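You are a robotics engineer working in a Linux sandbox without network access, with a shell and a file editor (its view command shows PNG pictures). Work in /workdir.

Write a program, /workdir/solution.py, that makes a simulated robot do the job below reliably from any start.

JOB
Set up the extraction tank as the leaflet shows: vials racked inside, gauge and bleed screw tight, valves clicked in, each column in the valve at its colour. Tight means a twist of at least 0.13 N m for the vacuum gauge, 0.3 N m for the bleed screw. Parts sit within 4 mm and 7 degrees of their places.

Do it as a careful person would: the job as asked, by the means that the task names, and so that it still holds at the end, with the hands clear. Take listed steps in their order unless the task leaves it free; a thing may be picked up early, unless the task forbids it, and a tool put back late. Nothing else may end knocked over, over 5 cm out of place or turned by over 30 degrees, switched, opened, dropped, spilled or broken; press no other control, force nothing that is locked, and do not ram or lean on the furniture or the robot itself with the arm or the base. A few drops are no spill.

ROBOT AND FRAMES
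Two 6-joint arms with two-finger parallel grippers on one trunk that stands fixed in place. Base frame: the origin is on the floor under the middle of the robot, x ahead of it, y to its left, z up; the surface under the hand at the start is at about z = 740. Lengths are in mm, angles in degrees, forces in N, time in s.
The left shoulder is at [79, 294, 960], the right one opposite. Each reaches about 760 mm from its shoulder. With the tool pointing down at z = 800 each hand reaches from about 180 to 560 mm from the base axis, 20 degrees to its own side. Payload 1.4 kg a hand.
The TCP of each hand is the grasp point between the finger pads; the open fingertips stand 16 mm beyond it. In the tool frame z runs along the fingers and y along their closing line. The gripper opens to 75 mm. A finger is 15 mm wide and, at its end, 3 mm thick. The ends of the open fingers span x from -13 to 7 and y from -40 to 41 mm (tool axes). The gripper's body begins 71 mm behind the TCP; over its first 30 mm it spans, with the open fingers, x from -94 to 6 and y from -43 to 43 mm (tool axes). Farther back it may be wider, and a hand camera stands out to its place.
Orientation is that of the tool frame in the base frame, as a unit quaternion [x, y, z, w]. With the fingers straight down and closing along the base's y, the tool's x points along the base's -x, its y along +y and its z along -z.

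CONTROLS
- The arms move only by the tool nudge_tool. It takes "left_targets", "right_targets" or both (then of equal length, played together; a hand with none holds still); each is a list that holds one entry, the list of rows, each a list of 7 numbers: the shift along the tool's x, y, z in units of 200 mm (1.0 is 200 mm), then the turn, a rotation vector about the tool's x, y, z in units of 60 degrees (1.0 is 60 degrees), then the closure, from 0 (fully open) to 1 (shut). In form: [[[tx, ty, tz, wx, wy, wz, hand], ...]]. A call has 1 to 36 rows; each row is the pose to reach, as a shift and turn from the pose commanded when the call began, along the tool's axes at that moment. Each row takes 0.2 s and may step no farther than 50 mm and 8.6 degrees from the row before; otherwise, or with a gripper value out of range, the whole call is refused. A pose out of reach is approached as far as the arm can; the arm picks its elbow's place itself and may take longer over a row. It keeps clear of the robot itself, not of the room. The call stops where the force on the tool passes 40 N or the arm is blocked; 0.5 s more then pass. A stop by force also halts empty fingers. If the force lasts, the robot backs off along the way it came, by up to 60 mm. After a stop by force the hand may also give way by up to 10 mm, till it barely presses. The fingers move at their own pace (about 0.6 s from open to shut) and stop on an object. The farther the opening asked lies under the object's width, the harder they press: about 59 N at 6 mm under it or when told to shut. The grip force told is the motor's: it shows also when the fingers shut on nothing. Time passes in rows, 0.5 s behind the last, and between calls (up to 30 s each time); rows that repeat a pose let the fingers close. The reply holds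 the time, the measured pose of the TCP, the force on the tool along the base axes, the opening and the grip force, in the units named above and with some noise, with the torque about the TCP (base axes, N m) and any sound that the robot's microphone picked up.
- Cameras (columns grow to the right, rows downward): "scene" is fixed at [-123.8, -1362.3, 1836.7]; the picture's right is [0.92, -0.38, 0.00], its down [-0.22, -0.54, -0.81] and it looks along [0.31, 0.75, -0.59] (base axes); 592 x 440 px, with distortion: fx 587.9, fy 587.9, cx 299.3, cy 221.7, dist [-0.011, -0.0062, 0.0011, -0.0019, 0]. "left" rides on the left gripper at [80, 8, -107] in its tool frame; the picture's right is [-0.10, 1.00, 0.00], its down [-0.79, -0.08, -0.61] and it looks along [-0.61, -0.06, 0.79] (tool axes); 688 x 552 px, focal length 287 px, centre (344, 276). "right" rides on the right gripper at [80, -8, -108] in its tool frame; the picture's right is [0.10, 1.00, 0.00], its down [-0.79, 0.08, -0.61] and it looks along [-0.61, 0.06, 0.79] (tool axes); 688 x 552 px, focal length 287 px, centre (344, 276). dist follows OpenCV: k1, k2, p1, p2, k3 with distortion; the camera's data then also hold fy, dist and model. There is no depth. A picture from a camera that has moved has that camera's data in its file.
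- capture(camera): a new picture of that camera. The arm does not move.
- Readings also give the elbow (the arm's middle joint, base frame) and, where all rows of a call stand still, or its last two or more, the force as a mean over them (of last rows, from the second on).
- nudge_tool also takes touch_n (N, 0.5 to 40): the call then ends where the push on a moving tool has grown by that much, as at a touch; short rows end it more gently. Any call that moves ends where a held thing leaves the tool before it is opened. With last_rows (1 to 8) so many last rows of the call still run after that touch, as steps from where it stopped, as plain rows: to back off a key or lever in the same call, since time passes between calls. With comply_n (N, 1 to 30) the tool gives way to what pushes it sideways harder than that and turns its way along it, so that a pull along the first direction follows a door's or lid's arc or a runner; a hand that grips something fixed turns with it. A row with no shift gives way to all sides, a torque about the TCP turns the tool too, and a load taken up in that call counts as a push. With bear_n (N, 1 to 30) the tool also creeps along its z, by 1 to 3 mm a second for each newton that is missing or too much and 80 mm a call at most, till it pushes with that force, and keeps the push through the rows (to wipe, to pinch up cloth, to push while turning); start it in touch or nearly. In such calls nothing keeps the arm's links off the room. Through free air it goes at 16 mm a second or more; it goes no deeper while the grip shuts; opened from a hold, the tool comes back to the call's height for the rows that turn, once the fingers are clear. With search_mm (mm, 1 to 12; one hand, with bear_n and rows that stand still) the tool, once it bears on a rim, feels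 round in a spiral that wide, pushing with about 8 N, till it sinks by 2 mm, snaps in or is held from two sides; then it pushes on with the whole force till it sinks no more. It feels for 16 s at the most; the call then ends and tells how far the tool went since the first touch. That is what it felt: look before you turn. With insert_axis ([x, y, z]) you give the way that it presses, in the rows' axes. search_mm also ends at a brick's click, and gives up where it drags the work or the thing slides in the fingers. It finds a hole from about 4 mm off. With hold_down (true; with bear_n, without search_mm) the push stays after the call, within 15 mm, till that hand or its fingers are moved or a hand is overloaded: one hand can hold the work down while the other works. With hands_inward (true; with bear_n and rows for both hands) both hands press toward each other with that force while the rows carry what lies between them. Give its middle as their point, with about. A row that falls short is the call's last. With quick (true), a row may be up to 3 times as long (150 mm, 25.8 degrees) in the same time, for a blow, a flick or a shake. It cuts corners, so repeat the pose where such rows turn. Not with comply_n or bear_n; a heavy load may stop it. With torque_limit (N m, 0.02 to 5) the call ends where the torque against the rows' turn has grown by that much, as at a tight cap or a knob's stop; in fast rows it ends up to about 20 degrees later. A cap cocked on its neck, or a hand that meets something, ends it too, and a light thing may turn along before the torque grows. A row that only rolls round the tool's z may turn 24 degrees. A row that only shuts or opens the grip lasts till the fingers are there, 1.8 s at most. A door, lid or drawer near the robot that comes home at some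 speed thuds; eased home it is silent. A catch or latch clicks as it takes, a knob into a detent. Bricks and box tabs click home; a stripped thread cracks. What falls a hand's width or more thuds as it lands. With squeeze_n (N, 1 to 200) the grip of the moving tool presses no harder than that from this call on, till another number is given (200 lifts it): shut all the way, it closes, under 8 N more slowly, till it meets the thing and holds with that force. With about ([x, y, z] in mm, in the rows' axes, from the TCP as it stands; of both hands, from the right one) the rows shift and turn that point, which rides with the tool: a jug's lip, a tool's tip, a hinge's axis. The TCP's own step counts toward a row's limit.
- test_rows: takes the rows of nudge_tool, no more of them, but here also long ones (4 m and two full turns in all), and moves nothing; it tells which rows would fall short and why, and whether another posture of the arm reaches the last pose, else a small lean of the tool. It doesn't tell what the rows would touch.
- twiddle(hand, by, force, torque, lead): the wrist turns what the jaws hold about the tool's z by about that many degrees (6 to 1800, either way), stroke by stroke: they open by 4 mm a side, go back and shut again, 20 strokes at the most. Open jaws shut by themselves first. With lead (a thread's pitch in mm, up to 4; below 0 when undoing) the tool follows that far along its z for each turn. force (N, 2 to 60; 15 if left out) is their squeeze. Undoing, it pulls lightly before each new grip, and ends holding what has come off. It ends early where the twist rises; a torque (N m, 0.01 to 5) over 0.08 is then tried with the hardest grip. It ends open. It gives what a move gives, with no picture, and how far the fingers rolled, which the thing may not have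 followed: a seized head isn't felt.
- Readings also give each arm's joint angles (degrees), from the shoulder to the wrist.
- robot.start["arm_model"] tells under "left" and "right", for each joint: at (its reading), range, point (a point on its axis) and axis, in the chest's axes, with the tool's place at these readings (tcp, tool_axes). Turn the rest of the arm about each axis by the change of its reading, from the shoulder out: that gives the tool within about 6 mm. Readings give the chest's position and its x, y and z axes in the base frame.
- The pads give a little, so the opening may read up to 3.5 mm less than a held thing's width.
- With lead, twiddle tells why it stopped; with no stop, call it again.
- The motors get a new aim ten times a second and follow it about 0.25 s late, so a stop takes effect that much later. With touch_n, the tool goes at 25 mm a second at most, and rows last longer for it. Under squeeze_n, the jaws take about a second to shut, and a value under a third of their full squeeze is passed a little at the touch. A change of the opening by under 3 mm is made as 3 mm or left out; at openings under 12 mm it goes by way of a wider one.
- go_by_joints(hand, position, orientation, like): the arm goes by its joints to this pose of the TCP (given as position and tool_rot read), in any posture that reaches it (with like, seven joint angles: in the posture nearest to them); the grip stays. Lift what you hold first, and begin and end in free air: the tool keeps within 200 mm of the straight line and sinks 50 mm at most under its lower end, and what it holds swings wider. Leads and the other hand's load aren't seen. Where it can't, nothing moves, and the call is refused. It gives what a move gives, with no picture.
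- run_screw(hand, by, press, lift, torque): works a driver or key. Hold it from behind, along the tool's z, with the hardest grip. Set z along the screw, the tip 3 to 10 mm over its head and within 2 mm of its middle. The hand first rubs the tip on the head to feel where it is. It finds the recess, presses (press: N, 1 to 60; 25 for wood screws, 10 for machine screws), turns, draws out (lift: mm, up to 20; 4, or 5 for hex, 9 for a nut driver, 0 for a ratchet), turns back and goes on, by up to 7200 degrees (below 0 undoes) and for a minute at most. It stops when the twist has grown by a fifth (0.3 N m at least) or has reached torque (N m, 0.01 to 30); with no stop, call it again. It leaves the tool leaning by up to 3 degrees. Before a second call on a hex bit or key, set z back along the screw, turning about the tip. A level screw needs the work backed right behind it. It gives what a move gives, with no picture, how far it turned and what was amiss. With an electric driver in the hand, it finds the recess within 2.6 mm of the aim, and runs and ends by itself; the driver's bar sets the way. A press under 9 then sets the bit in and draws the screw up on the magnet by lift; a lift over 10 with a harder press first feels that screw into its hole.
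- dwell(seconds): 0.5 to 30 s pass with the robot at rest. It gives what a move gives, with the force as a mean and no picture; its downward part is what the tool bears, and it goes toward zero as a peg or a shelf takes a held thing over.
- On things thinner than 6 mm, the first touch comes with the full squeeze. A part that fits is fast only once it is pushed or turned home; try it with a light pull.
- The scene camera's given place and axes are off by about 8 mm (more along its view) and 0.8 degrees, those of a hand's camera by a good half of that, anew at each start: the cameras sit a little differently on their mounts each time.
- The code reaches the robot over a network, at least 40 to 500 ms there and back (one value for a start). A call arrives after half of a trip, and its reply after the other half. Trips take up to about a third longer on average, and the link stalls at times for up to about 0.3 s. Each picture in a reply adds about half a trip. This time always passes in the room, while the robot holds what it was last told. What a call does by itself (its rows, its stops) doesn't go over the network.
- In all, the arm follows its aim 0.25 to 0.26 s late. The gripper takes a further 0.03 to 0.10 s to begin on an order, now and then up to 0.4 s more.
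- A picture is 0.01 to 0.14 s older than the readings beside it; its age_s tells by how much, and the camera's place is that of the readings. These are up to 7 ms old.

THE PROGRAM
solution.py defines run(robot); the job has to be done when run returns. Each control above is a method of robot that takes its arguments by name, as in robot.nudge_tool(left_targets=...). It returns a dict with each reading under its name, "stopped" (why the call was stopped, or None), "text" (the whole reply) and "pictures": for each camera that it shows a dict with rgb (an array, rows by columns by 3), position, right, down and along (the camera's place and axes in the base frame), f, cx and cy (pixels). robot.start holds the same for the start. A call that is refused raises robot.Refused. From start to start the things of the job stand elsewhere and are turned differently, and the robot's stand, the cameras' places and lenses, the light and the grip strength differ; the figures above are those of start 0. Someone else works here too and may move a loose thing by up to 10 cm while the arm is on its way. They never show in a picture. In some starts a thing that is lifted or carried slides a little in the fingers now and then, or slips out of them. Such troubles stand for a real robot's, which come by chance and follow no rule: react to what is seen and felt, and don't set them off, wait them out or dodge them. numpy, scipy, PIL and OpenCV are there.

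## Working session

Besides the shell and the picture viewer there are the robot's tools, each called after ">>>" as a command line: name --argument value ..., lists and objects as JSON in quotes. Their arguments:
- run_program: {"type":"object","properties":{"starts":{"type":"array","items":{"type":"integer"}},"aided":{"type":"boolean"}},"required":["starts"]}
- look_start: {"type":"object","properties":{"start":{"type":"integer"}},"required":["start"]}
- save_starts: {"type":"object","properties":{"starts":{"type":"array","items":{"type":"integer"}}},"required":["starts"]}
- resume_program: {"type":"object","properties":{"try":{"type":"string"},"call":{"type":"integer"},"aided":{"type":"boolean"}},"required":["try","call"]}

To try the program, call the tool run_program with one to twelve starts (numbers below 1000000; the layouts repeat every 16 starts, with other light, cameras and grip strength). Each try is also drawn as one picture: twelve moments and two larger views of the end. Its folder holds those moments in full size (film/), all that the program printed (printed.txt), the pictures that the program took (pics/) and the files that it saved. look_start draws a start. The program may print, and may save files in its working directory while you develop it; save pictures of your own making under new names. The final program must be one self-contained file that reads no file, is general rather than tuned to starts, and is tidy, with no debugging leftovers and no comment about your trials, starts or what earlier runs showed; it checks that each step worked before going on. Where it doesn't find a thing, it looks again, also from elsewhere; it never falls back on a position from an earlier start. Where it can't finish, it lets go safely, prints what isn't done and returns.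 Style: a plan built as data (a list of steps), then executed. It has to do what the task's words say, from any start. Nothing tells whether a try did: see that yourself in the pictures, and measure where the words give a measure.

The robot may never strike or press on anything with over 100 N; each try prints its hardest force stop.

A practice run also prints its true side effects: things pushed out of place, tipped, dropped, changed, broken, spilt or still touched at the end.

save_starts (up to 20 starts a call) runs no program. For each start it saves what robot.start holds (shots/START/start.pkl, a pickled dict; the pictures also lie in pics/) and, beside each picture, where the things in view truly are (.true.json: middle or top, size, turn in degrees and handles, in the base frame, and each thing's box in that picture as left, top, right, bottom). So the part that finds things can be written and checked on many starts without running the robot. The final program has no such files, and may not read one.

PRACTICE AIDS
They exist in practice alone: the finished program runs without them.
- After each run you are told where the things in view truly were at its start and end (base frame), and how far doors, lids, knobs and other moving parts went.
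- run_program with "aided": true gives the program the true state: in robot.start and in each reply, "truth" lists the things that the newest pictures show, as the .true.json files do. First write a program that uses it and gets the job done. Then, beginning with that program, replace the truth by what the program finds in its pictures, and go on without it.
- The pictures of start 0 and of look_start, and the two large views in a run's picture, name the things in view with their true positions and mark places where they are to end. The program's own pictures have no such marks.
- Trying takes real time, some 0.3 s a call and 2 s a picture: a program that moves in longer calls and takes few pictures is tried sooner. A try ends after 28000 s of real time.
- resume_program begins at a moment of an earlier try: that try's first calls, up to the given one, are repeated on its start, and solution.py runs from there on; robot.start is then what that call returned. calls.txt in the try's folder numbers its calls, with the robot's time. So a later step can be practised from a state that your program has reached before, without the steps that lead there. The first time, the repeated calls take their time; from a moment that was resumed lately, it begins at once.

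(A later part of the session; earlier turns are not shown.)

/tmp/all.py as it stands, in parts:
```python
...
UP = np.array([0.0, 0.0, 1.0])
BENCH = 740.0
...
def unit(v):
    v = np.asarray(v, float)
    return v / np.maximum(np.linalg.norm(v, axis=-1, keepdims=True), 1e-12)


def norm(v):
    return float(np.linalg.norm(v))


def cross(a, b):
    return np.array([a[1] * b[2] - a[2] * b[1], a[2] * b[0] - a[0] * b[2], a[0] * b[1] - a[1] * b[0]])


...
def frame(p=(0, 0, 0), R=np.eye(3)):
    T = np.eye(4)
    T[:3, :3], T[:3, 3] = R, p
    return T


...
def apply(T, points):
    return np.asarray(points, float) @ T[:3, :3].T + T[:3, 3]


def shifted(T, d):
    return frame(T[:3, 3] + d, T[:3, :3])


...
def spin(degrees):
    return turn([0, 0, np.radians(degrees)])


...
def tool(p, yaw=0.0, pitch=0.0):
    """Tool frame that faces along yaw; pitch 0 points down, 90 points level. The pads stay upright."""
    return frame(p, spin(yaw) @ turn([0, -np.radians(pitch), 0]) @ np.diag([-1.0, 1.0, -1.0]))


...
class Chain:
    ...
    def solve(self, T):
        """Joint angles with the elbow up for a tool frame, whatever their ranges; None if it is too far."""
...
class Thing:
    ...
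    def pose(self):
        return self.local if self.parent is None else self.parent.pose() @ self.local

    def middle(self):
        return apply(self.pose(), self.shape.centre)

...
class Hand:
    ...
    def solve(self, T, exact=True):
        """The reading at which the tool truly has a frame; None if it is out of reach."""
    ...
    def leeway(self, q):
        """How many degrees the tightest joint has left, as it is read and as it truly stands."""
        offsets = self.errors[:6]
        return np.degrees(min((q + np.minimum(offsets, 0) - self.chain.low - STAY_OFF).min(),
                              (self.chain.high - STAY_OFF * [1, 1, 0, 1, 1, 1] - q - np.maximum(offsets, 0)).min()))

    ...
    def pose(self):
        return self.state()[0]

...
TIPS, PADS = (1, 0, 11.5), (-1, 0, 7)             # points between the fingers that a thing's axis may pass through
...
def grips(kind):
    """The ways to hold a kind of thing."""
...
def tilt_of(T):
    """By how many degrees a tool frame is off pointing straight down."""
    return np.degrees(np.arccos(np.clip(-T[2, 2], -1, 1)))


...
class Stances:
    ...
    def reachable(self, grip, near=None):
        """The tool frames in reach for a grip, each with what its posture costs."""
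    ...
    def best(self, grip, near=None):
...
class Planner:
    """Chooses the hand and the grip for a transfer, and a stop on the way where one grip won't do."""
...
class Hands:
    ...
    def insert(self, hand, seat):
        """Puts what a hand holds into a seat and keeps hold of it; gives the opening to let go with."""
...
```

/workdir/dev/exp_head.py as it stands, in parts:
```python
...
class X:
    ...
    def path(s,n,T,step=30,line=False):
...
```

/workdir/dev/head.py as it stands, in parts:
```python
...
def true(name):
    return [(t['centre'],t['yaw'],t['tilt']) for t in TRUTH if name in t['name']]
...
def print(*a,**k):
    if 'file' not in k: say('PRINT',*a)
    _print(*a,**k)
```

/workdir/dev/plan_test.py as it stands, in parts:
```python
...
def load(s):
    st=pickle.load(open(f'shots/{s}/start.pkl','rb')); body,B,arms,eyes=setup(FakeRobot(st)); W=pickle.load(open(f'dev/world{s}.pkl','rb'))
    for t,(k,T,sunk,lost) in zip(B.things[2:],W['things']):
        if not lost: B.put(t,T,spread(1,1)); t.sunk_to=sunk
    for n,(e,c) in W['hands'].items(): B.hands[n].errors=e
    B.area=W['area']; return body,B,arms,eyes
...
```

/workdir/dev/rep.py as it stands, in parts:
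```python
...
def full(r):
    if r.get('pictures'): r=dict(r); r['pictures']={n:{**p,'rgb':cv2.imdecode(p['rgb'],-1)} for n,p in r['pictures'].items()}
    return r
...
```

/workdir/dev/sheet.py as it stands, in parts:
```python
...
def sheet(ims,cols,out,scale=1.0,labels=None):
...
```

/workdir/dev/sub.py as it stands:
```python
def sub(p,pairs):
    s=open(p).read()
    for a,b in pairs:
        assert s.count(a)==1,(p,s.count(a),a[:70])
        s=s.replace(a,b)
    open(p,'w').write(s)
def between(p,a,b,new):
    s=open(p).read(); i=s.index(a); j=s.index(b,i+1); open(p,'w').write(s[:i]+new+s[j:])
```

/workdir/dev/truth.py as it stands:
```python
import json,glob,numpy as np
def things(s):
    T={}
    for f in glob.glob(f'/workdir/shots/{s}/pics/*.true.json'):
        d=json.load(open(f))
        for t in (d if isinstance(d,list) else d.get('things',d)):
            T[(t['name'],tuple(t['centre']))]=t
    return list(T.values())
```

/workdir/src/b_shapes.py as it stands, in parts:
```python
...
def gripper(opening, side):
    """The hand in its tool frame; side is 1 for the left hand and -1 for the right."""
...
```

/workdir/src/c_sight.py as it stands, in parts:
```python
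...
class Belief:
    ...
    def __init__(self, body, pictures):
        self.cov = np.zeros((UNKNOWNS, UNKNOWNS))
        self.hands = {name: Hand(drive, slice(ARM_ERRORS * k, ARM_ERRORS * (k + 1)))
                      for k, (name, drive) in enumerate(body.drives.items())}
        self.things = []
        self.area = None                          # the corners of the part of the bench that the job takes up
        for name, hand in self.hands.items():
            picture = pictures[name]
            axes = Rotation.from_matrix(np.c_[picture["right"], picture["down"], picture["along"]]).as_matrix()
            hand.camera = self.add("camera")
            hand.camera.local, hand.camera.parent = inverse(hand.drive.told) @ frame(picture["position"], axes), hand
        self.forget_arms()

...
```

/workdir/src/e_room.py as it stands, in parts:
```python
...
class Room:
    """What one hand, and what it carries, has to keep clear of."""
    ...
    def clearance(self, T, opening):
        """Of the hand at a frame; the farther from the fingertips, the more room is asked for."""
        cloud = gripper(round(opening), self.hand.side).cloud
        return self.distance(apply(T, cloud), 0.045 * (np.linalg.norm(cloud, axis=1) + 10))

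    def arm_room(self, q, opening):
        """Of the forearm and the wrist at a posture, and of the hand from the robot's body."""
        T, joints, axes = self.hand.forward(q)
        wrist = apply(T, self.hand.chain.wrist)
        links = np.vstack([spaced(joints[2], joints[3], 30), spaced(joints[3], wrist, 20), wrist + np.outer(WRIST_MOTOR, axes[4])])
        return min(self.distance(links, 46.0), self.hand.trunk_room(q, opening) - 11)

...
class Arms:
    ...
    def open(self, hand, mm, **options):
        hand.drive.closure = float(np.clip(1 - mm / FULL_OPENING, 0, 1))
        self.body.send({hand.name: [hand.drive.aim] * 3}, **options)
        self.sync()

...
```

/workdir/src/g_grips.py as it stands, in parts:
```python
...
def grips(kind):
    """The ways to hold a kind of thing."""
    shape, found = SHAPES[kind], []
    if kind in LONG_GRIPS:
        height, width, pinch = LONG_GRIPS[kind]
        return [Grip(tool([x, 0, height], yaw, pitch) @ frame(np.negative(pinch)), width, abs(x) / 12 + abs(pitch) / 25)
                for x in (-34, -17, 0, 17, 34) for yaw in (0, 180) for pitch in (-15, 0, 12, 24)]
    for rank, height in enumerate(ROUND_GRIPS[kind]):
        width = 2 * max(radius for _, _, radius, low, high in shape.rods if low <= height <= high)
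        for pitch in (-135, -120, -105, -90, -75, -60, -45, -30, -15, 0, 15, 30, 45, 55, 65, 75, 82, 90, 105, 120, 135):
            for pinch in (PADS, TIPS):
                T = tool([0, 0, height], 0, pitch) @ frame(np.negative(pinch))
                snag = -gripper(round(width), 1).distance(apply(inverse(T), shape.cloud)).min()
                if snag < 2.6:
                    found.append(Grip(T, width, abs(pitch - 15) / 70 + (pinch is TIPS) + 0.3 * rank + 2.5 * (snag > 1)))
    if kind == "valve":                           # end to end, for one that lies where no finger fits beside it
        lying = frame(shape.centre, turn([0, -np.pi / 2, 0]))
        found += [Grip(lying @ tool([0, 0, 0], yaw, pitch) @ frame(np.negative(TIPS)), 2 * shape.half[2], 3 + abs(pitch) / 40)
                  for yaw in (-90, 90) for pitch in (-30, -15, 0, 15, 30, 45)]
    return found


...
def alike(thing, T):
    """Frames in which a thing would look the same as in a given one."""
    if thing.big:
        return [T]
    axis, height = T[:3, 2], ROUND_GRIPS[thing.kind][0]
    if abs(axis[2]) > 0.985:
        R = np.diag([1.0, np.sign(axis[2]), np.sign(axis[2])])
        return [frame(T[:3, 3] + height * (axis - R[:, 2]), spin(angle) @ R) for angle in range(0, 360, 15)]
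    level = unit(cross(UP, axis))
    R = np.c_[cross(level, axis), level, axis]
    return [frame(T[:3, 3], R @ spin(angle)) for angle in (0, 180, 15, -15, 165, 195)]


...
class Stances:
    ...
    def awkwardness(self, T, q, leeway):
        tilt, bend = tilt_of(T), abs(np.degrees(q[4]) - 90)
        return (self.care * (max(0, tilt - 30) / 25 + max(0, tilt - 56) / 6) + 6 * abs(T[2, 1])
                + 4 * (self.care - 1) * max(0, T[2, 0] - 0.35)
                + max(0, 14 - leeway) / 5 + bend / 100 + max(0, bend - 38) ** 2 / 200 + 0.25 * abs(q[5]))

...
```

```bash
cd /workdir/dev && export OPENBLAS_NUM_THREADS=1 && (timeout 570 python dry.py 0 1 3 4 5 6 7 > /tmp/oa.txt 2>&1 & timeout 570 python dry.py 8 9 10 11 12 13 14 15 > /tmp/ob.txt 2>&1; wait); cat /tmp/oa.txt /tmp/ob.txt
```

```text
== 0
clock 0 pics 0 cpu 41
== 1
clock 0 pics 0 cpu 89
== 3
clock 0 pics 0 cpu 143
== 4
clock 0 pics 0 cpu 186
== 5
Trouble with valve 5 clicked in: no hand can bring the valve to its place.
Trouble with valve 5 clicked in: no hand can bring the valve to its place.
Trouble with valve 5 clicked in: no hand can bring the valve to its place.
FAILED valve 5 clicked in
clock 0 pics 0 cpu 248
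== 6
clock 0 pics 0 cpu 302
== 7
clock 0 pics 0 cpu 343
== 8
clock 0 pics 0 cpu 44
== 9
clock 0 pics 0 cpu 96
== 10
clock 0 pics 0 cpu 151
== 11
clock 0 pics 0 cpu 198
== 12
clock 0 pics 0 cpu 257
== 13
clock 0 pics 0 cpu 296
== 14
clock 0 pics 0 cpu 351
== 15
clock 0 pics 0 cpu 395
```

```bash
cd /workdir && for s in 0 1 3 4 5 6 7 8 9 10 11 12 13 14 15; do echo "== $s"; grep -E ' plan|PRINT|drawn' /tmp/dry$s.txt | sed -E 's/^ +0 +0 +//; s/  +/ /g; s/\[ /[/g' | awk '{c=0; for(i=1;i<=NF;i++) if($i=="cost") c=$(i+1); if (c>9 || /NO PLAN/ || /PRINT/ || /TIGHT/) print}' | cut -c1-150; done; cat dev/topview.py | head -30
```

```text
== 0
plan valve [268.8 -5.7 746.4] axis [1. -0.1 -0. ] right a90 w32 [-4.5 2. 16.1] cost 17.9 STOP [526.4 -192.5 747.2] None 7.0s
plan valve [526.4 -208.6 747.2] axis [-0. -1. 0.] right a65 w14 [-3.2 0. 29.2] cost 10.1 0.5s
plan valve [320.1 20.3 746.1] axis [-1. -0.1 -0. ] left a75 w14 [-3.8 0. 28.6] cost 13.9 5.3s
== 1
plan valve [523.4 -69.1 745.3] axis [-0.8 0.6 0. ] left a-45 w14 [4.6 0. 27.3] cost 13.5 STOP [400.9 -13. 745.1] strip 2.7s
plan valve [339.9 -4.5 745.5] axis [1. 0.2 0. ] left a105 w14 [-4.9 0. 26.3] cost 13.6 STOP [313.5 -135.9 747.2] None 4.6s
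plan valve [482.5 -53.9 745.4] axis [0. -1. -0.] right a-90 w14 [4.5 0. 23.5] cost 16.5 STOP [541.5 -288. 747.2] None 4.0s
== 3
plan rack [190.5 6. 774.5] axis [0. 0. 1.] NO PLAN 0.1s
plan rack [190.5 6. 774.5] axis [0. 0. 1.] left a-24 w28 [0. 0. 48.] cost 17.8 TIGHT 0.1s
plan valve [253.2 140.4 742.1] axis [1. -0.2 -0. ] left a90 w32 [-4.5 -2. 16.1] cost 19.7 STOP [507. 121.3 747.2] None 6.3s
plan valve [506.9 137.4 747.2] axis [0. 1. 0.] left a-45 w14 [4.6 0. 27.3] cost 9.4 3.2s
plan valve [301. 131.9 745.9] axis [0.7 -0.7 -0. ] right a-90 w14 [4.5 0. 23.5] cost 16.7 STOP [279. 69.4 747.2] None 7.4s
plan valve [460.5 201.9 745.3] axis [0.8 -0.6 -0. ] left a90 w14 [-4.5 0. 27.5] cost 13.5 STOP [279. 69.4 747.2] None 3.4s
== 4
plan valve [210.2 -26.7 746.1] axis [-0.7 -0.7 0. ] right a-105 w14 [3.8 0. 22.4] cost 15.7 STOP [275.7 -108.6 747.2] None 5.6s
plan valve [386.8 -64.9 745.4] axis [-0.9 0.3 0. ] left a-45 w14 [4.6 0. 27.3] cost 21.2 STOP [356.1 -31.7 745.2] strip 6.1s
plan valve [399.8 84.3 745.1] axis [1. 0.2 -0. ] left a120 w14 [-4.9 0. 25. ] cost 16.0 STOP [275.7 -108.6 747.2] None 3.8s
== 5
plan valve [322.7 56.1 745.9] axis [-1. -0.1 -0. ] right a-75 w14 [4.9 0. 24.7] cost 15.1 STOP [327.9 -87.3 747.2] None 3.6s
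plan valve [370.7 -27. 745.9] axis [0.6 0.8 -0. ] left a75 w14 [-3.8 0. 28.6] cost 15.4 6.1s
plan valve [440.4 -14.2 745.7] axis [-0.9 0.4 0. ] left a-45 w14 [4.6 0. 27.3] cost 19.2 STOP [368.4 22.1 745.3] strip 5.1s
plan valve [520. -18.4 745.2] axis [-1. 0.1 0. ] left a-45 w14 [4.6 0. 27.3] cost 16.3 STOP [368.4 22.1 745.3] strip 3.8s
plan valve [692. 36.8 746.3] axis [-0.3 0.9 0.1] NO PLAN 0.5s
plan valve [692. 36.8 746.3] axis [-0.3 0.9 0.1] NO PLAN TIGHT 0.4s
PRINT Trouble with valve 5 clicked in: no hand can bring the valve to its place.
plan valve [692. 36.8 746.3] axis [-0.3 0.9 0.1] NO PLAN 0.4s
plan valve [692. 36.8 746.3] axis [-0.3 0.9 0.1] NO PLAN TIGHT 0.4s
PRINT Trouble with valve 5 clicked in: no hand can bring the valve to its place.
plan valve [692. 36.8 746.3] axis [-0.3 0.9 0.1] NO PLAN 0.5s
plan valve [692. 36.8 746.3] axis [-0.3 0.9 0.1] NO PLAN TIGHT 0.5s
PRINT Trouble with valve 5 clicked in: no hand can bring the valve to its place.
PRINT FAILED valve 5 clicked in
== 6
plan valve [398.7 18.1 745.7] axis [-1. 0.1 0. ] left a-45 w14 [4.6 0. 27.3] cost 10.6 STOP [452.8 70.5 745.3] strip 3.4s
plan valve [289.6 23.5 746.1] axis [-0.1 -1. 0. ] right a-45 w14 [4.6 0. 27.3] cost 10.2 0.6s
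plan valve [454.1 208.1 744.4] axis [0.3 0.9 0. ] left a105 w14 [-4.9 0. 26.3] cost 16.3 STOP [303. -60.3 747.2] None 3.5s
plan valve [303. -76.3 747.2] axis [-0. -1. 0.] right a55 w14 [-2.5 0. 29.7] cost 9.2 0.6s
plan valve [583.7 74. 747.5] axis [-0.6 0.8 0.1] left a-45 w14 [4.6 0. 27.3] cost 9.3 STOP [356.8 70.3 745.3] strip 1.8s
plan blue [340.6 193.5 747.9] axis [-0.3 0.9 -0. ] right a120 w15 [-4.9 0. 44.5] cost 12.5 STOP [303. -111.3 749.6] None 6.8s
== 7
plan valve [375.1 42.1 746.2] axis [-1. -0.2 -0. ] left a-90 w14 [4.5 0. 23.5] cost 13.3 STOP [490.8 281.3 747.2] None 3.0s
plan rack [317.2 -113.6 774.6] axis [0. 0. 1.] right a-12 w28 [34. 0. 48.] cost 11.5 0.1s
plan valve [318.1 162.3 745.9] axis [-1. -0.3 -0. ] right a-45 w14 [4.6 0. 27.3] cost 12.2 3.6s
plan valve [640.4 193.8 745.5] axis [-1. 0.2 0. ] left a-45 w14 [4.6 0. 27.3] cost 9.1 0.8s
== 8
plan valve [424.1 78. 745.4] axis [-0.1 -1. -0. ] left a-90 w14 [4.5 0. 23.5] cost 19.9 STOP [275.8 -61.6 747.2] None 5.1s
plan valve [528.4 214.6 745.7] axis [1. -0.2 -0. ] left a90 w32 [-4.9 -0.8 16.1] cost 14.1 STOP [563.8 82.4 747.2] None 2.6s
plan valve [606.8 187.5 746.4] axis [-1. -0.1 0. ] left a-45 w14 [4.6 0. 27.3] cost 13.2 STOP [318.8 119.5 745.2] strip 1.1s
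== 9
plan valve [351.1 118.1 746.1] axis [0.9 -0.4 -0. ] left a135 w14 [-4.6 0. 23.7] cost 17.5 STOP [284.1 76.9 747.2] None 6.3s
plan valve [435.5 283.3 745.6] axis [1. -0.2 -0. ] left a90 w32 [-4.9 0.8 16.1] cost 15.8 STOP [416.7 348.2 747.2] None 2.8s
plan valve [428. 336.9 747.2] axis [0.7 -0.7 0. ] left a65 w14 [-3.2 0. 29.2] cost 10.3 0.3s
plan valve [442.7 132. 745.7] axis [-0.8 -0.6 0. ] left a-75 w14 [4.9 0. 24.7] cost 18.9 STOP [612.1 168.9 747.2] None 4.2s
plan valve [484.8 198.2 745.4] axis [-1. 0.3 0. ] left a-60 w14 [4.9 0. 26. ] cost 16.1 3.0s
== 10
plan valve [382.7 20.9 745.4] axis [0.4 0.9 -0. ] left a-105 w14 [3.8 0. 22.4] cost 14.5 STOP [377.1 166.3 747.2] None 5.0s
plan valve [306. 216.7 744.5] axis [0.9 -0.5 -0. ] left a65 w14 [-3.2 0. 29.2] cost 11.0 3.3s
plan valve [383.1 71.1 745.2] axis [-1. 0. 0.] left a90 w32 [-4.9 -0.5 16.1] cost 16.8 STOP [377.1 166.3 747.2] None 4.2s
plan valve [633.1 144.2 744.5] axis [0.5 -0.9 -0. ] left a90 w32 [-4.9 -0.5 16.1] cost 20.5 STOP [421. 290.3 747.2] None 1.5s
plan purple [468.1 283.8 745.3] axis [-0.1 1. 0. ] left a105 w15 [-4.9 0. 45.8] cost 16.9 STOP [350. 298.3 749.6] None 5.5s
== 11
plan valve [393.9 101.1 745.9] axis [1. -0. -0.] left a75 w14 [-3.8 0. 28.6] cost 17.0 3.8s
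plan valve [506.7 37.8 745.6] axis [-1. 0.1 0. ] left a-60 w14 [4.9 0. 26. ] cost 18.3 2.7s
plan valve [656.1 107.2 746.7] axis [0.8 -0.6 -0. ] left a135 w14 [-4.6 0. 23.7] cost 18.6 STOP [317.6 -82. 747.2] None 0.9s
== 12
plan valve [453.9 19.4 745.6] axis [-0.8 -0.6 0.1] right a-60 w14 [4.9 0. 26. ] cost 13.2 STOP [336.7 228.2 747.2] None 4.6s
plan valve [310.8 43.5 746. ] axis [-1. 0.3 0. ] left a90 w32 [-4.5 2. 16.1] cost 20.9 STOP [289.3 -195.2 747.2] None 6.1s
plan valve [374.2 40.5 745.9] axis [0.8 -0.6 -0. ] left a105 w14 [-4.9 0. 26.3] cost 25.6 STOP [289.3 -43.1 747.2] None 6.9s
plan valve [532. 73.3 745.6] axis [0.2 1. 0. ] left a-45 w14 [4.6 0. 27.3] cost 17.2 STOP [309.5 70.9 745.4] strip 2.9s
== 13
plan rack [221.3 -184.7 774.6] axis [0. 0. 1.] right a12 w28 [0. 0. 48.] cost 11.5 0.3s
plan valve [230.6 50.7 745.7] axis [1. 0.1 -0. ] right a82 w14 [-4.2 0. 28.1] cost 17.3 STOP [272.6 -206.5 747.2] None 5.7s
plan valve [510.1 46.6 745. ] axis [-0.1 1. -0. ] left a-75 w14 [4.9 0. 24.7] cost 12.6 STOP [272.6 -206.5 747.2] None 3.8s
== 14
plan valve [548.9 -58. 745.7] axis [0.9 -0.3 -0. ] right a90 w32 [-4.9 0.8 16.1] cost 17.5 STOP [378.1 -431.9 747.2] None 1.5s
plan valve [362.1 -431.9 747.2] axis [-1. 0. 0.] right a-45 w14 [4.6 0. 27.3] cost 11.8 STOP [411.8 91.4 745.1] strip 3.3s
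plan valve [385.3 48.7 745.8] axis [-0.7 0.7 0. ] right a-75 w14 [4.9 0. 24.7] cost 14.1 STOP [385.4 35.4 747.2] None 5.6s
plan valve [510.8 -13.2 745.2] axis [-1. -0. 0.] left a-45 w14 [4.6 0. 27.3] cost 18.4 STOP [363.8 91.3 745.1] strip 3.7s
== 15
plan valve [387.9 151.7 746.4] axis [0.8 -0.6 0. ] left a90 w32 [-4.5 2. 16.1] cost 22.4 STOP [324.8 37.1 747.2] None 5.6s
plan valve [313.4 48.4 747.2] axis [-0.7 0.7 0. ] left a-45 w14 [4.6 0. 27.3] cost 9.1 0.6s
plan valve [475.1 88.1 745.9] axis [0.9 -0.5 -0. ] left a90 w14 [-4.5 0. 27.5] cost 18.0 STOP [324.8 59.8 747.2] None 4.4s
plan valve [634.6 102.5 747. ] axis [-1. 0.1 0.1] left a-45 w14 [4.6 0. 27.3] cost 10.0 0.2s
from plan_test import *
def top(B,s=1.0,box=((130,-560),(760,380)),extra=()):
    (x0,y0),(x1,y1)=box; im=np.full((int((x1-x0)*s),int((y1-y0)*s),3),170,np.uint8)
    P=lambda p:np.c_[(y1-p[:,1])*s,(x1-p[:,0])*s]
    items=[]
    for shape,T in [(t.shape,t.pose()) for t in B.known()]+list(extra):
        tones=iter(shape.tones)
        for c,o in zip(shape.corners,shape.opaque):
            if o: items.append((apply(T,c),next(tones)))
        for x,y,r,lo,hi in shape.rods:
            a=np.linspace(0,6.28,20); items.append((apply(T,np.vstack([np.c_[x+r*np.cos(a),y+r*np.sin(a),0*a+z] for z in(lo,hi)])),next(tones)))
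    for pts,tone in sorted(items,key=lambda i:i[0][:,2].max()):
        cv2.fillConvexPoly(im,cv2.convexHull((P(pts)*16).astype(np.int32)),tuple(float(v) for v in np.clip(tone[::-1]*170,0,255)),cv2.LINE_AA,4)
    for y in(-300,300):
        for r in(470,): cv2.circle(im,tuple(int(v) for v in P(np.array([[60,y]]))[0]),int(r*s),(0,0,0),1)
    return im
if __name__=='__main__':
    ims=[]
    for s in map(int,sys.argv[1:]):
        body,B,arms,eyes=load(s); im=top(B,.75); cv2.putText(im,str(s),(5,20),0,.7,(0,0,0),2); ims.append(im)
    sheet(ims,2,'v/top.png')
```

```bash
cd /workdir && export OPENBLAS_NUM_THREADS=1 && cat dev/plan_test.py | head -20; python dev/topview.py 3 5 10 11 2>&1 | tail -3; grep -vE 'look|straddle|grasp|lower|push|carry|entered' /tmp/dry3.txt | head -20 | cut -c1-170; python - <<'E'
import json,glob
for f in sorted(glob.glob('/workdir/shots/5/*.true.json')+glob.glob('/workdir/shots/5/pics/*scene*.true.json')):
    print(f)
    for t in json.load(open(f))['things'] if isinstance(json.load(open(f)),dict) else json.load(open(f)): print({k:v for k,v in t.items() if k!='box'})
E
```

```text
from rep import *
def load(s):
    st=pickle.load(open(f'shots/{s}/start.pkl','rb')); body,B,arms,eyes=setup(FakeRobot(st)); W=pickle.load(open(f'dev/world{s}.pkl','rb'))
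    for t,(k,T,sunk,lost) in zip(B.things[2:],W['things']):
        if not lost: B.put(t,T,spread(1,1)); t.sunk_to=sunk
    for n,(e,c) in W['hands'].items(): B.hands[n].errors=e
    B.area=W['area']; return body,B,arms,eyes
def show(P,hand,grip,seat,final):
    a=np.degrees(np.arctan2(grip.frame[0,2],-grip.frame[2,2])); return '%s%d/%.0f%s'%(hand.name[0],round(a),P.cost,'' if seat is final else '>hole' if seat.host else '>bench')
def do(B,t,seat):
    o=[]
    for k in range(3):
        t0=time.time(); P=Planner(B,t)
        try: h,g,first=P.plan(seat,lambda p:np.zeros(len(p),bool))
        except Trouble as e: o.append('FAIL'); first=seat; h=None
        if h: o.append(show(P,h,g,first,seat)+('(%.0fs)'%(time.time()-t0) if time.time()-t0>4 else ''))
        B.put(t,seat_frame(first),spread(1,1),first.host)
        if first is seat: break
    return ''.join(o)
if __name__=='__main__':
   0     0 STEP finding the parts
   0     0 lost []
   0     0 STEP drawing the tank within reach
   0     0 STEP the rack in the tank
   0     0  plan rack [190.5   6.  774.5] axis [0. 0. 1.] NO PLAN  0.1s
   0     0  plan rack [190.5   6.  774.5] axis [0. 0. 1.] left a-24 w28 [ 0.  0. 48.] cost 17.8  TIGHT 0.1s
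   0     0  put rack [-0.1  0.  -3. ] lean 0.0
   0     0 STEP drawing the tank nearer
   0     0  plan lid [324.2 -42.5 758.8] axis [0. 0. 1.] right a0 w30 [-2.  0. 25.] cost 0.3   0.0s
   0     0  put lid [-0.1 -0.1  0. ] lean 0.0
   0     0  drawn [465.  -23.5 741.1] -> [400.3 -23.7 741.1] goal [400.  -23.5 740. ] yaw 90.0
   0     0 STEP vial 1 in the rack
   0     0  plan vial [ 213.4 -214.3  778.1] axis [-0.  0.  1.] right a0 w15 [ 2.   0.  63.5] cost 1.7   1.5s
   0     0  put vial [ 0. -0.  0.] lean 0.0
   0     0 STEP vial 2 in the rack
   0     0  plan vial [ 261.2 -214.5  778.1] axis [-0.  0.  1.] right a15 w15 [ 0.8  0.  63.9] cost 1.4   0.9s
   0     0  put vial [ 0. -0.  0.] lean 0.0
   0     0 STEP vial 3 in the rack
   0     0  plan vial [ 309.2 -214.4  778. ] axis [0. 0. 1.] right a15 w15 [ 0.8  0.  63.9] cost 1.3   0.8s
   0     0  put vial [0. 0. 0.] lean 0.0
/workdir/shots/5/pics/000_scene.true.json
{'name': 'vacuum tank', 'centre': [655.0, -172.0, 788.0], 'size': [284.0, 100.0, 96.0], 'yaw': -91.0, 'tilt': 0, 'foot_top_z': [740.0, 835.0]}
{'name': 'vial rack', 'centre': [358.0, -193.0, 775.0], 'size': [242.0, 60.0, 70.0], 'yaw': -87.0, 'tilt': 0, 'foot_top_z': [740.0, 810.0]}
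{'name': 'tank lid', 'centre': [487.0, -180.0, 758.0], 'size': [260.0, 78.0, 37.0], 'yaw': -94.0, 'tilt': 0, 'foot_top_z': [740.0, 777.0]}
{'name': 'collection vial', 'centre': [344.0, -358.0, 778.0], 'size': [16.0, 16.0, 66.0], 'yaw': -101.0, 'tilt': 0, 'foot_top_z': [745.0, 811.0]}
{'name': 'extraction column', 'centre': [493.0, 150.0, 775.0], 'size': [19.0, 19.0, 70.0], 'yaw': 148.0, 'tilt': 0, 'foot_top_z': [740.0, 811.0]}
{'name': 'collection vial', 'centre': [391.0, -367.0, 778.0], 'size': [16.0, 16.0, 66.0], 'yaw': -101.0, 'tilt': 0, 'foot_top_z': [745.0, 811.0]}
{'name': 'extraction column', 'centre': [379.0, 85.0, 781.0], 'size': [19.0, 19.0, 70.0], 'yaw': -91.0, 'tilt': 0, 'foot_top_z': [746.0, 816.0]}
{'name': 'collection vial', 'centre': [439.0, -377.0, 778.0], 'size': [16.0, 16.0, 66.0], 'yaw': -101.0, 'tilt': 0, 'foot_top_z': [745.0, 811.0]}
{'name': 'extraction column', 'centre': [553.0, 133.0, 775.0], 'size': [19.0, 19.0, 70.0], 'yaw': 76.0, 'tilt': 0, 'foot_top_z': [740.0, 811.0]}
{'name': 'collection vial', 'centre': [486.0, -386.0, 778.0], 'size': [16.0, 16.0, 66.0], 'yaw': -101.0, 'tilt': 0, 'foot_top_z': [745.0, 811.0]}
{'name': 'extraction column', 'centre': [423.0, 164.0, 775.0], 'size': [19.0, 19.0, 70.0], 'yaw': 9.0, 'tilt': 0, 'foot_top_z': [740.0, 811.0]}
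{'name': 'collection vial', 'centre': [533.0, -395.0, 778.0], 'size': [16.0, 16.0, 66.0], 'yaw': -101.0, 'tilt': 0, 'foot_top_z': [745.0, 811.0]}
{'name': 'extraction column', 'centre': [475.0, 82.0, 781.0], 'size': [19.0, 19.0, 70.0], 'yaw': -91.0, 'tilt': 0, 'foot_top_z': [746.0, 816.0]}
{'name': 'vacuum gauge', 'centre': [467.0, -568.0, 756.0], 'size': [40.0, 40.0, 33.0], 'yaw': -80.0, 'tilt': 0, 'foot_top_z': [740.0, 773.0]}
{'name': 'bleed screw', 'centre': [608.0, -506.0, 753.0], 'size': [26.0, 26.0, 26.0], 'yaw': -117.0, 'tilt': 0, 'foot_top_z': [740.0, 766.0]}
{'name': 'flow valve', 'centre': [324.0, 54.0, 747.0], 'size': [14.0, 14.0, 32.0], 'yaw': 7.0, 'tilt': 90, 'foot_top_z': [740.0, 754.0]}
```

View /workdir/v/top.png

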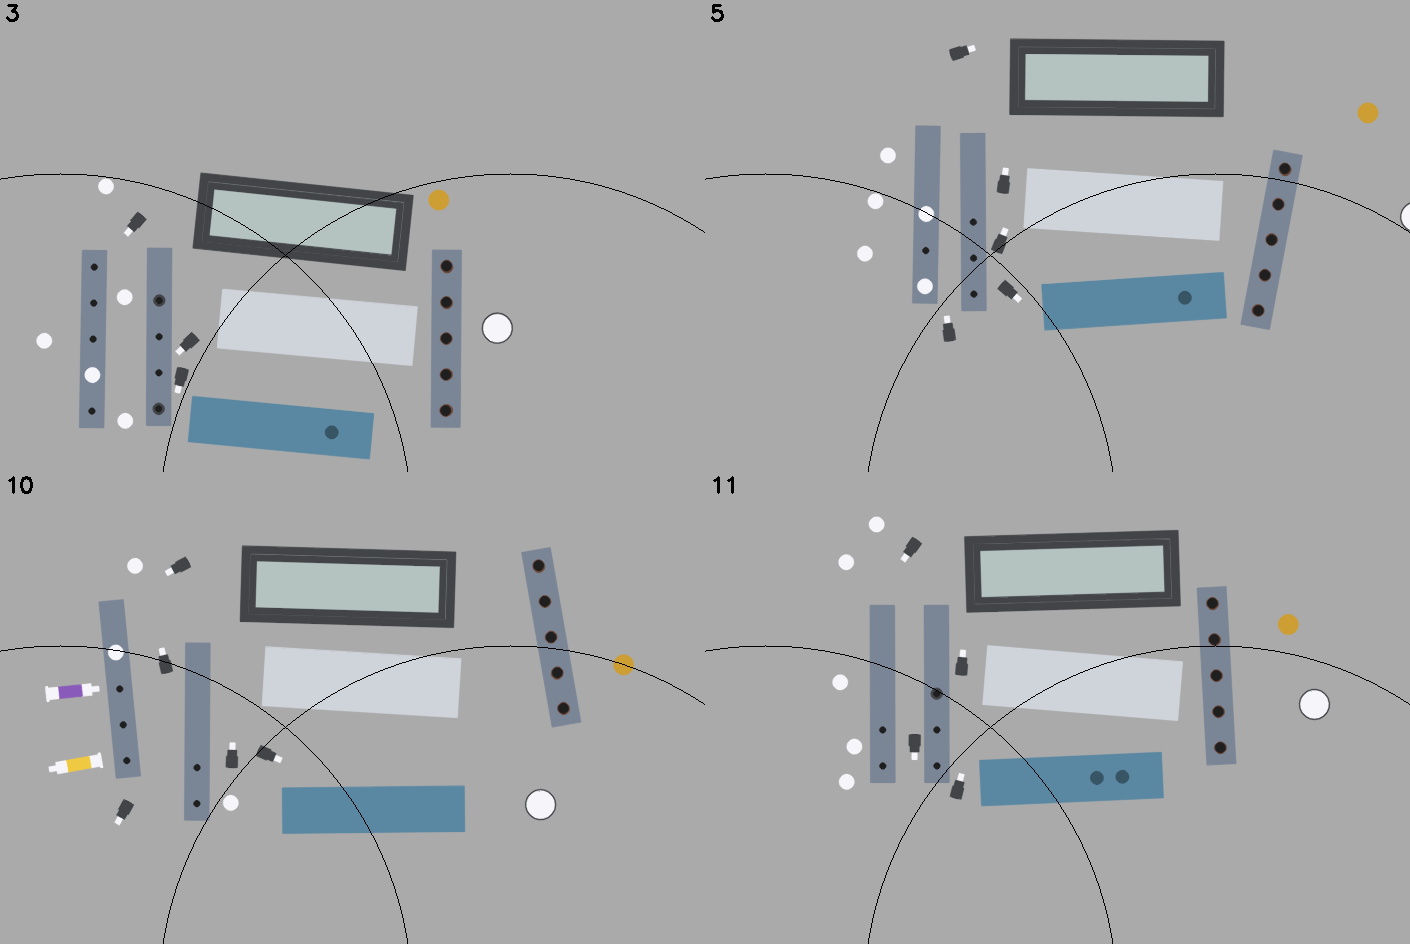

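```bash
cd /workdir && ls shots/5 shots/5/pics; python -c "
import cv2
im=cv2.imread('shots/5/pics/000_scene.png'); print(im.shape); cv2.imwrite('v/a.png',cv2.resize(im[60:330,150:520],None,fx=3,fy=3,interpolation=cv2.INTER_CUBIC))"
```

```text
shots/5:
pics
start.pkl

shots/5/pics:
000_left.json
000_left.png
000_left.true.json
000_right.json
000_right.png
000_right.true.json
000_scene.json
000_scene.png
000_scene.true.json
(440, 592, 3)
```

View /workdir/v/a.png

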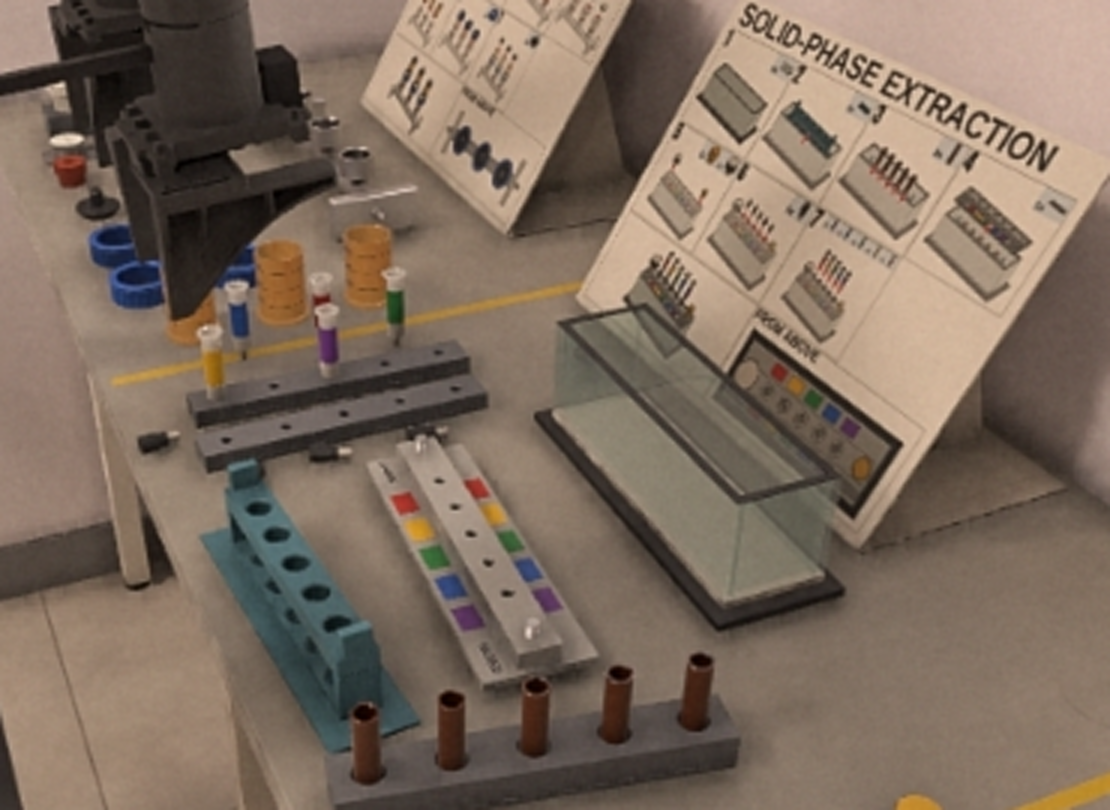

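```bash
cd /workdir && export OPENBLAS_NUM_THREADS=1 && cat dev/rep.py | head -30 && cat > /tmp/t5.py <<'E'
import sys; sys.path.insert(0,'/workdir/dev')
from plan_test import *
body,B,arms,eyes=load(5)
tank=eyes.parts['tank'][0]; tank.local[0,3]=450; eyes.parts['lid'][0].lost=True
v=max(eyes.parts['valve'],key=lambda t:t.middle()[0]); print(v.middle(),v.pose()[:3,2],B.area)
P=Planner(B,v)
for side,st in enumerate(P.source):
    for g in grips('valve'):
        r=st.reachable(g)
        if r:
            T=r[0][1]; q=st.hand.solve(T)
            print(st.hand.name,'a%.0f'%np.degrees(np.arctan2(g.frame[0,2],-g.frame[2,2])),g.width,len(r),'cost %.1f'%r[0][0],'tilt %.0f'%tilt_of(T),'best %.1f'%st.best(g).cost,'clear %.1f'%st.room.clearance(T,28), q is not None and ('arm %.1f'%st.room.arm_room(q,28),'leeway %.1f'%st.hand.leeway(q)))
h=B.hands['left']
for pitch in (30,45,50,55,60):
    for yaw in (-45,-23,0):
        r=[d for d in range(500,800,4) if h.solve(tool([60+d*np.cos(np.radians(-23)),300+d*np.sin(np.radians(-23)),757],yaw,pitch)) is not None]
        print(pitch,yaw,max(r))
E
python /tmp/t5.py
```

```text
from lib import *
import time
from truth import things as truth_things
class End(Exception): pass
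class Replay:
    Refused=KeyError
    def __init__(s,run):
        s.start,s.calls=pickle.load(open(f'/workdir/runs/{run}/calls.pkl','rb')); s.k=0; s.npic=0
    def __getattr__(s,name):
        def call(**k):
            if s.k>=len(s.calls): raise End()
            n,k0,r=s.calls[s.k][:3]; s.k+=1
            if n!=name: raise End('diverged at %d: %s for %s'%(s.k,name,n))
            s.npic+=name=='capture'
            return full(r)
        return call
def full(r):
    if r.get('pictures'): r=dict(r); r['pictures']={n:{**p,'rgb':cv2.imdecode(p['rgb'],-1)} for n,p in r['pictures'].items()}
    return r
def setup(robot):
    body=Body(robot); B=Belief(body,robot.start['pictures']); arms=Arms(body,B); return body,B,arms,Eyes(body,B,arms)
def shots_of(run):
    "(hand, picture, readings) of every capture"
    R=Replay(run); body=Body(R); out=[]
    for c in R.calls:
        n,k,r=c[:3]
        if isinstance(r,str) or n=='test_rows': continue
        if n=='capture': out.append((k['camera'],full(r)['pictures'][k['camera']],c[3] if len(c)>3 else body.readings()))
        else: body.take(r)
    return R.start,out
[692.04  36.79 746.26] [-0.3   0.95  0.08] [[ 305.94 -586.36]
 [ 708.33  176.79]]
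left a-30 14.4 1 cost 4.5 tilt 57 best inf clear -21.3 ('arm 20.0', 'leeway 8.2')
left a-30 14.4 1 cost 3.9 tilt 57 best inf clear -21.7 ('arm 20.0', 'leeway 11.3')
30 -45 608
30 -23 616
30 0 608
45 -45 664
45 -23 672
45 0 660
50 -45 680
50 -23 688
50 0 676
55 -45 692
55 -23 704
55 0 692
60 -45 704
60 -23 716
60 0 704
```

```bash
cd /workdir && ls runs | tr '\n' ' '; ls runs/*start5 | head -40; cat dev/show.py
```

```text
002_start0 003_start0 003_start10 003_start2 003_start4 004_start0 004_start10 004_start2 004_start3 005_start0 005_start13 005_start3 005_start6 006_start0 006_start1 006_start10 006_start11 006_start2 006_start3 006_start4 006_start5 006_start6 006_start7 006_start8 006_start9 007_start0 007_start2 007_start6 007_start8 008_start0 008_start1 008_start13 008_start14 008_start15 008_start4 008_start6 008_start9 009_start0 009_start13 009_start14 009_start2 009_start3 009_start4 009_start8 010_start0 010_start1 010_start10 010_start11 010_start12 010_start13 010_start14 010_start15 010_start4 010_start5 010_start6 010_start7 011_start0 011_start1 011_start13 011_start2 011_start3 011_start4 012_start1 012_start14 012_start2 012_start9 runs/006_start5:
calls.txt
film
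film.png
log.txt
pics
pics.pkl
printed.txt
solution.py

runs/010_start5:
calls.pkl
calls.txt
film
film.png
log.txt
looks.pkl
pics
printed.txt
solution.py
survey.pkl
"""show.py run call[,call..] [scale] [crop radius] [kind]: pictures of a run with the belief drawn in"""
from rep import *
def picture(run,call,s=1.,r=None,kind=None,wire=True,cache={}):
    if run not in cache: cache[run]=pickle.load(open(f'runs/{run}/calls.pkl','rb'))[1],pickle.load(open(f'runs/{run}/looks.pkl','rb'))
    calls,L=cache[run]; k=max(i for i in range(min(call,len(calls))) if calls[i][0]=='capture'); p=list(full(calls[k][2])['pictures'].values())[0]
    im=np.ascontiguousarray(cv2.resize(p['rgb'][...,::-1],None,fx=s,fy=s,interpolation=cv2.INTER_CUBIC)); c=np.array([344,276]); at=np.array([344,150])
    for l in [l for l in L if l['call']==k+1]:
        eye=l['eye']; best=1e9
        for kd,T,sh in l['things']:
            P=(apply(T,SHAPES[kd].edges(apply(inverse(T),eye[:3,3]),3 if s<3 else 1.5)[0])-eye[:3,3])@eye[:3,:3]; P=P[P[:,2]>30]
            px=c-.5+p['f']*P[:,:2]/P[:,2:]
            if kd==kind and len(P) and P[:,2].mean()<best: best=P[:,2].mean(); at=px.mean(0)
            for q in px[(np.abs(px-c)<400).all(1)] if wire else (): cv2.circle(im,tuple(np.round(((q+.5)*s-.5)*16).astype(int)),int(7*s**.5),(0,255,0) if sh is None or sh>.55 else (0,0,255),-1,cv2.LINE_AA,4)
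    if r: x,y=int(np.clip(at[0],r,688-r)*s),int(np.clip(at[1],r,552-r)*s); r=int(r*s); im=im[y-r:y+r,x-r:x+r]
    im=np.ascontiguousarray(im[::-1,::-1]); cv2.putText(im,'%s %d'%(run[-7:],k+1),(4,14),0,.45,(0,255,255),1); return im
if __name__=='__main__':
    a=sys.argv[1:]; s=float(a[2]) if len(a)>2 else .7; r=int(a[3]) if len(a)>3 else None
    ims=[picture(a[0],int(c.rstrip('n')),s,r,a[4] if len(a)>4 else None,c[-1]!='n') for c in a[1].split(',')]
    sheet(ims,max(1,min(len(ims),1500//ims[0].shape[1])),'v/a.png')
```

```bash
cd /workdir && export OPENBLAS_NUM_THREADS=1 && cat > /tmp/t5.py <<'E'
import sys; sys.path.insert(0,'/workdir/dev')
from rep import *
st,calls=pickle.load(open('runs/010_start5/calls.pkl','rb'))
ims=[]
for k,c in enumerate(calls[:120]):
    if c[0]=='capture':
        p=list(full(c[2])['pictures'].values())[0]
        R=np.c_[p['right'],p['down'],p['along']]; P=(np.array([692,37,746.])-p['position'])@R
        px=np.array([344,276])+p['f']*P[:2]/P[2]
        if P[2]>0 and 20<px[0]<668 and 20<px[1]<532:
            x,y=int(np.clip(px[0],60,628)),int(np.clip(px[1],60,492))
            im=cv2.resize(p['rgb'][y-60:y+60,x-60:x+60,::-1],None,fx=2.5,fy=2.5,interpolation=cv2.INTER_CUBIC)[::-1,::-1].copy(); cv2.putText(im,'%d d%d'%(k,P[2]),(4,14),0,.5,(0,255,255),1); ims.append(im)
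sheet(ims[:10],5,'v/a.png')
E
python /tmp/t5.py
```

```text
(no output)
```

View /workdir/v/a.png

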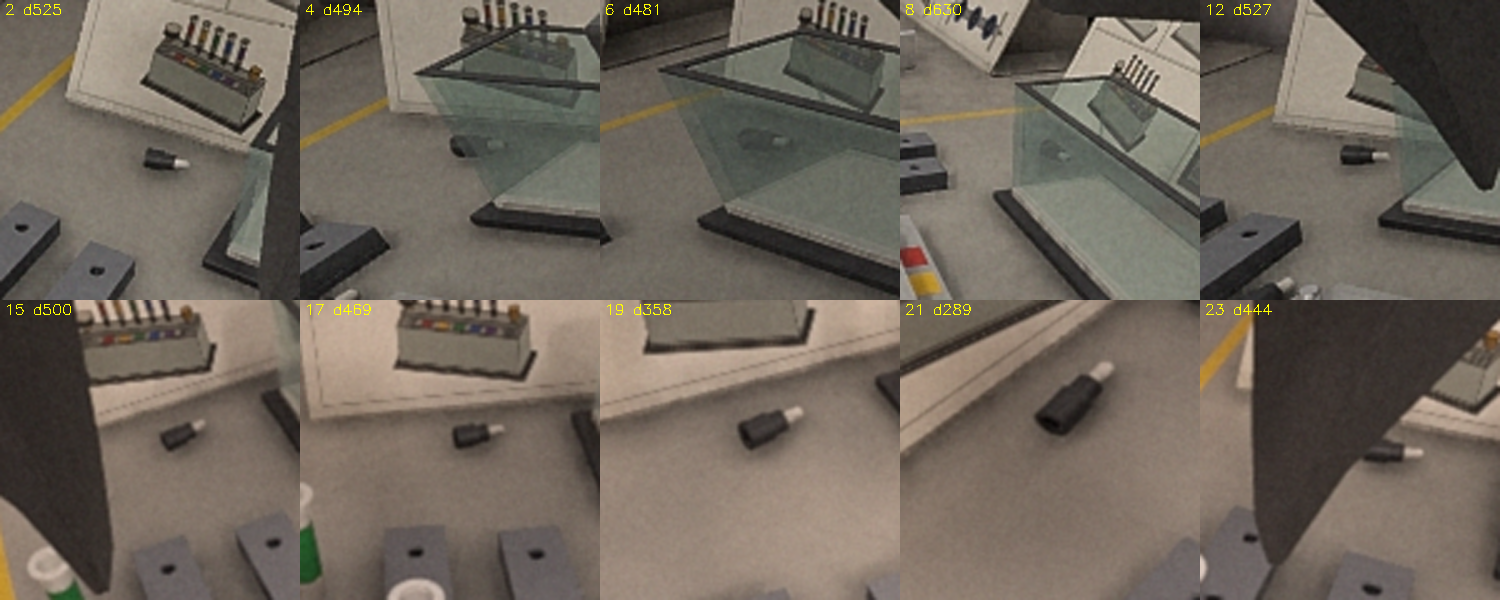

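```bash
cd /workdir && export OPENBLAS_NUM_THREADS=1 && cat > /tmp/t5.py <<'E'
import sys; sys.path.insert(0,'/workdir/dev')
from plan_test import *
body,B,arms,eyes=load(5)
tank=eyes.parts['tank'][0]; tank.local[0,3]=450; eyes.parts['lid'][0].lost=True
v=max(eyes.parts['valve'],key=lambda t:t.middle()[0]); h=B.hands['left']; print(np.degrees(h.chain.low),np.degrees(h.chain.high),h.chain.wrist,h.errors[14:17])
room=Room(B,h,[v],alone=True)
axis=v.pose()[:3,2]; level=unit(cross(UP,axis)); R=np.c_[cross(level,axis),level,axis]
bearing=unit((v.middle()-h.chain.points[0])*[1,1,0])
for sp in (0,15,22,30,38,45):
  out=[]
  for angle in (sp,-sp,180+sp,180-sp):
    for a in range(-140,141,5):
        T=frame(v.pose()[:3,3],R@spin(angle))@tool([0,0,25.5],0,a)@frame(np.negative(TIPS))
        if T[2,2]>-.3: continue
        c=apply(T,gripper(22,1).cloud); far=np.linalg.norm(gripper(22,1).cloud,axis=1)>60
        if c[far,2].min()<BENCH+7: continue
        sl=[d for d in range(-80,60,2) if h.solve(shifted(T,d*bearing)) is not None]
        if sl:
            q=h.solve(shifted(T,max(sl)*bearing)); out.append((max(sl),angle,a,round(tilt_of(T)),round(c[~far,2].min()-BENCH,1),round(c[far,2].min()-BENCH),round(room.arm_room(q,22)),np.degrees(q[4:]).round()))
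  print(sp,*sorted(out,key=lambda o:-o[0])[:2],sep='\n   ')
E
python /tmp/t5.py
```

```text
[-148.    -88.     13.75  -88.      2.   -118.  ] [173. 118. 175.  88. 178. 118.] [ -43.99   -0.04 -166.37] [1.3  0.15 0.94]
0
   (-42, 180, -35, 50, np.float64(1.8), 14, 19, array([ 47., -49.]))
   (-42, 180, -35, 50, np.float64(1.8), 14, 19, array([ 47., -49.]))
15
   (0, 165, -35, 52, np.float64(-1.5), 12, 20, array([ 54., -54.]))
   (-10, 165, -40, 47, np.float64(-1.5), 24, 20, array([ 58., -55.]))
22
   (16, 158, -35, 54, np.float64(-2.8), 11, 20, array([ 57., -56.]))
   (10, 158, -40, 49, np.float64(-2.8), 23, 20, array([ 62., -57.]))
30
   (34, 150, -35, 56, np.float64(-4.2), 11, 20, array([ 60., -60.]))
   (28, 150, -40, 52, np.float64(-4.1), 21, 20, array([ 65., -60.]))
38
   (50, 142, -35, 59, np.float64(-5.3), 10, 15, array([ 63., -64.]))
   (46, 142, -40, 56, np.float64(-5.2), 20, 19, array([ 69., -64.]))
45
   (58, 135, -40, 59, np.float64(-6.0), 16, 15, array([ 72., -68.]))
   (58, 135, -35, 62, np.float64(-6.1), 10, 8, array([ 66., -68.]))
```

```bash
cd /workdir && export OPENBLAS_NUM_THREADS=1 && PYTHONPATH=dev python - <<'E'
from sub import *
sub('src/g_grips.py',[('''for angle in (0, 180, 15, -15, 165, 195)]''','''for angle in (0, 180, 13, -13, 167, 193, 25, -25, 155, 205)]'''),
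('''(-135, -120, -105, -90, -75, -60, -45, -30, -15, 0, 15, 30, 45, 55, 65, 75, 82, 90, 105, 120, 135)''','''(-135, -120, -105, -90, -75, -60, -45, -38, -30, -15, 0, 15, 30, 45, 55, 65, 75, 82, 90, 105, 120, 135, 142)'''),
('''+ 6 * abs(T[2, 1])
''','''+ 6 * abs(T[2, 1]) + 20 * max(0, abs(T[2, 1]) - 0.27)
''')])
E
cd dev; (timeout 570 python dry.py 5 5:1 3:1 10:1 > /tmp/oa.txt 2>&1 & timeout 570 python dry.py 11:1 15:1 7:1 8:1 > /tmp/ob.txt 2>&1; wait); cat /tmp/oa.txt /tmp/ob.txt;  for s in 5 5:1 3:1 10:1 11:1 15:1 7:1 8:1; do echo "== $s"; grep -E ' plan|PRINT' /tmp/dry$s.txt | sed -E 's/^ +0 +0 +//; s/  +/ /g; s/\[ /[/g' | awk '{c=0; for(i=1;i<=NF;i++) if($i=="cost") c=$(i+1); if (c>19 || /NO PLAN/ || /PRINT/ || /TIGHT/) print}' | cut -c1-150; done
```

```text
== 5
clock 0 pics 0 cpu 66
== 5:1
clock 0 pics 0 cpu 140
== 3:1
Trouble with column 2 in its valve: no hand can bring the yellow column to its place.
Trouble with column 2 in its valve: no hand can bring the yellow column to its place.
Trouble with column 2 in its valve: no hand can bring the yellow column to its place.
FAILED column 2 in its valve
clock 0 pics 0 cpu 241
== 10:1
clock 0 pics 0 cpu 322
== 11:1
clock 0 pics 0 cpu 59
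== 15:1
clock 0 pics 0 cpu 110
== 7:1
clock 0 pics 0 cpu 153
== 8:1
clock 0 pics 0 cpu 204
== 5
plan valve [692. 36.8 746.3] axis [-0.3 0.9 0.1] left a-38 w14 [4.3 0. 27.8] cost 22.4 STOP [416.4 22.5 745.3] strip 1.3s
== 5:1
plan valve [682.3 101.8 746.3] axis [0.5 -0.9 0.1] left a135 w14 [-4.6 0. 23.7] cost 33.4 STOP [350.8 172.6 747.2] None 1.3s
== 3:1
plan rack [190.5 6. 774.5] axis [0. 0. 1.] NO PLAN 0.1s
plan rack [190.5 6. 774.5] axis [0. 0. 1.] right a12 w28 [0. 0. 48.] cost 16.6 TIGHT 0.1s
plan yellow [155.7 172.7 775.3] axis [0. -0. 1.] NO PLAN 3.4s
plan yellow [155.7 172.7 775.3] axis [0. -0. 1.] NO PLAN TIGHT 3.6s
PRINT Trouble with column 2 in its valve: no hand can bring the yellow column to its place.
plan yellow [155.7 172.7 775.3] axis [0. -0. 1.] NO PLAN 3.4s
plan yellow [155.7 172.7 775.3] axis [0. -0. 1.] NO PLAN TIGHT 3.4s
PRINT Trouble with column 2 in its valve: no hand can bring the yellow column to its place.
plan yellow [155.7 172.7 775.3] axis [0. -0. 1.] NO PLAN 3.7s
plan yellow [155.7 172.7 775.3] axis [0. -0. 1.] NO PLAN TIGHT 3.7s
PRINT Trouble with column 2 in its valve: no hand can bring the yellow column to its place.
PRINT FAILED column 2 in its valve
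== 10:1
== 11:1
plan valve [442.6 39.2 745.6] axis [-1. 0.1 0. ] NO PLAN 5.6s
plan valve [442.6 39.2 745.6] axis [-1. 0.1 0. ] left a-60 w14 [4.9 0. 26. ] cost 18.6 TIGHT 6.4s
plan valve [656.1 107.2 746.7] axis [0.8 -0.6 -0. ] left a135 w14 [-4.6 0. 23.7] cost 24.0 STOP [553.8 -7.1 747.2] None 1.6s
== 15:1
== 7:1
== 8:1
```

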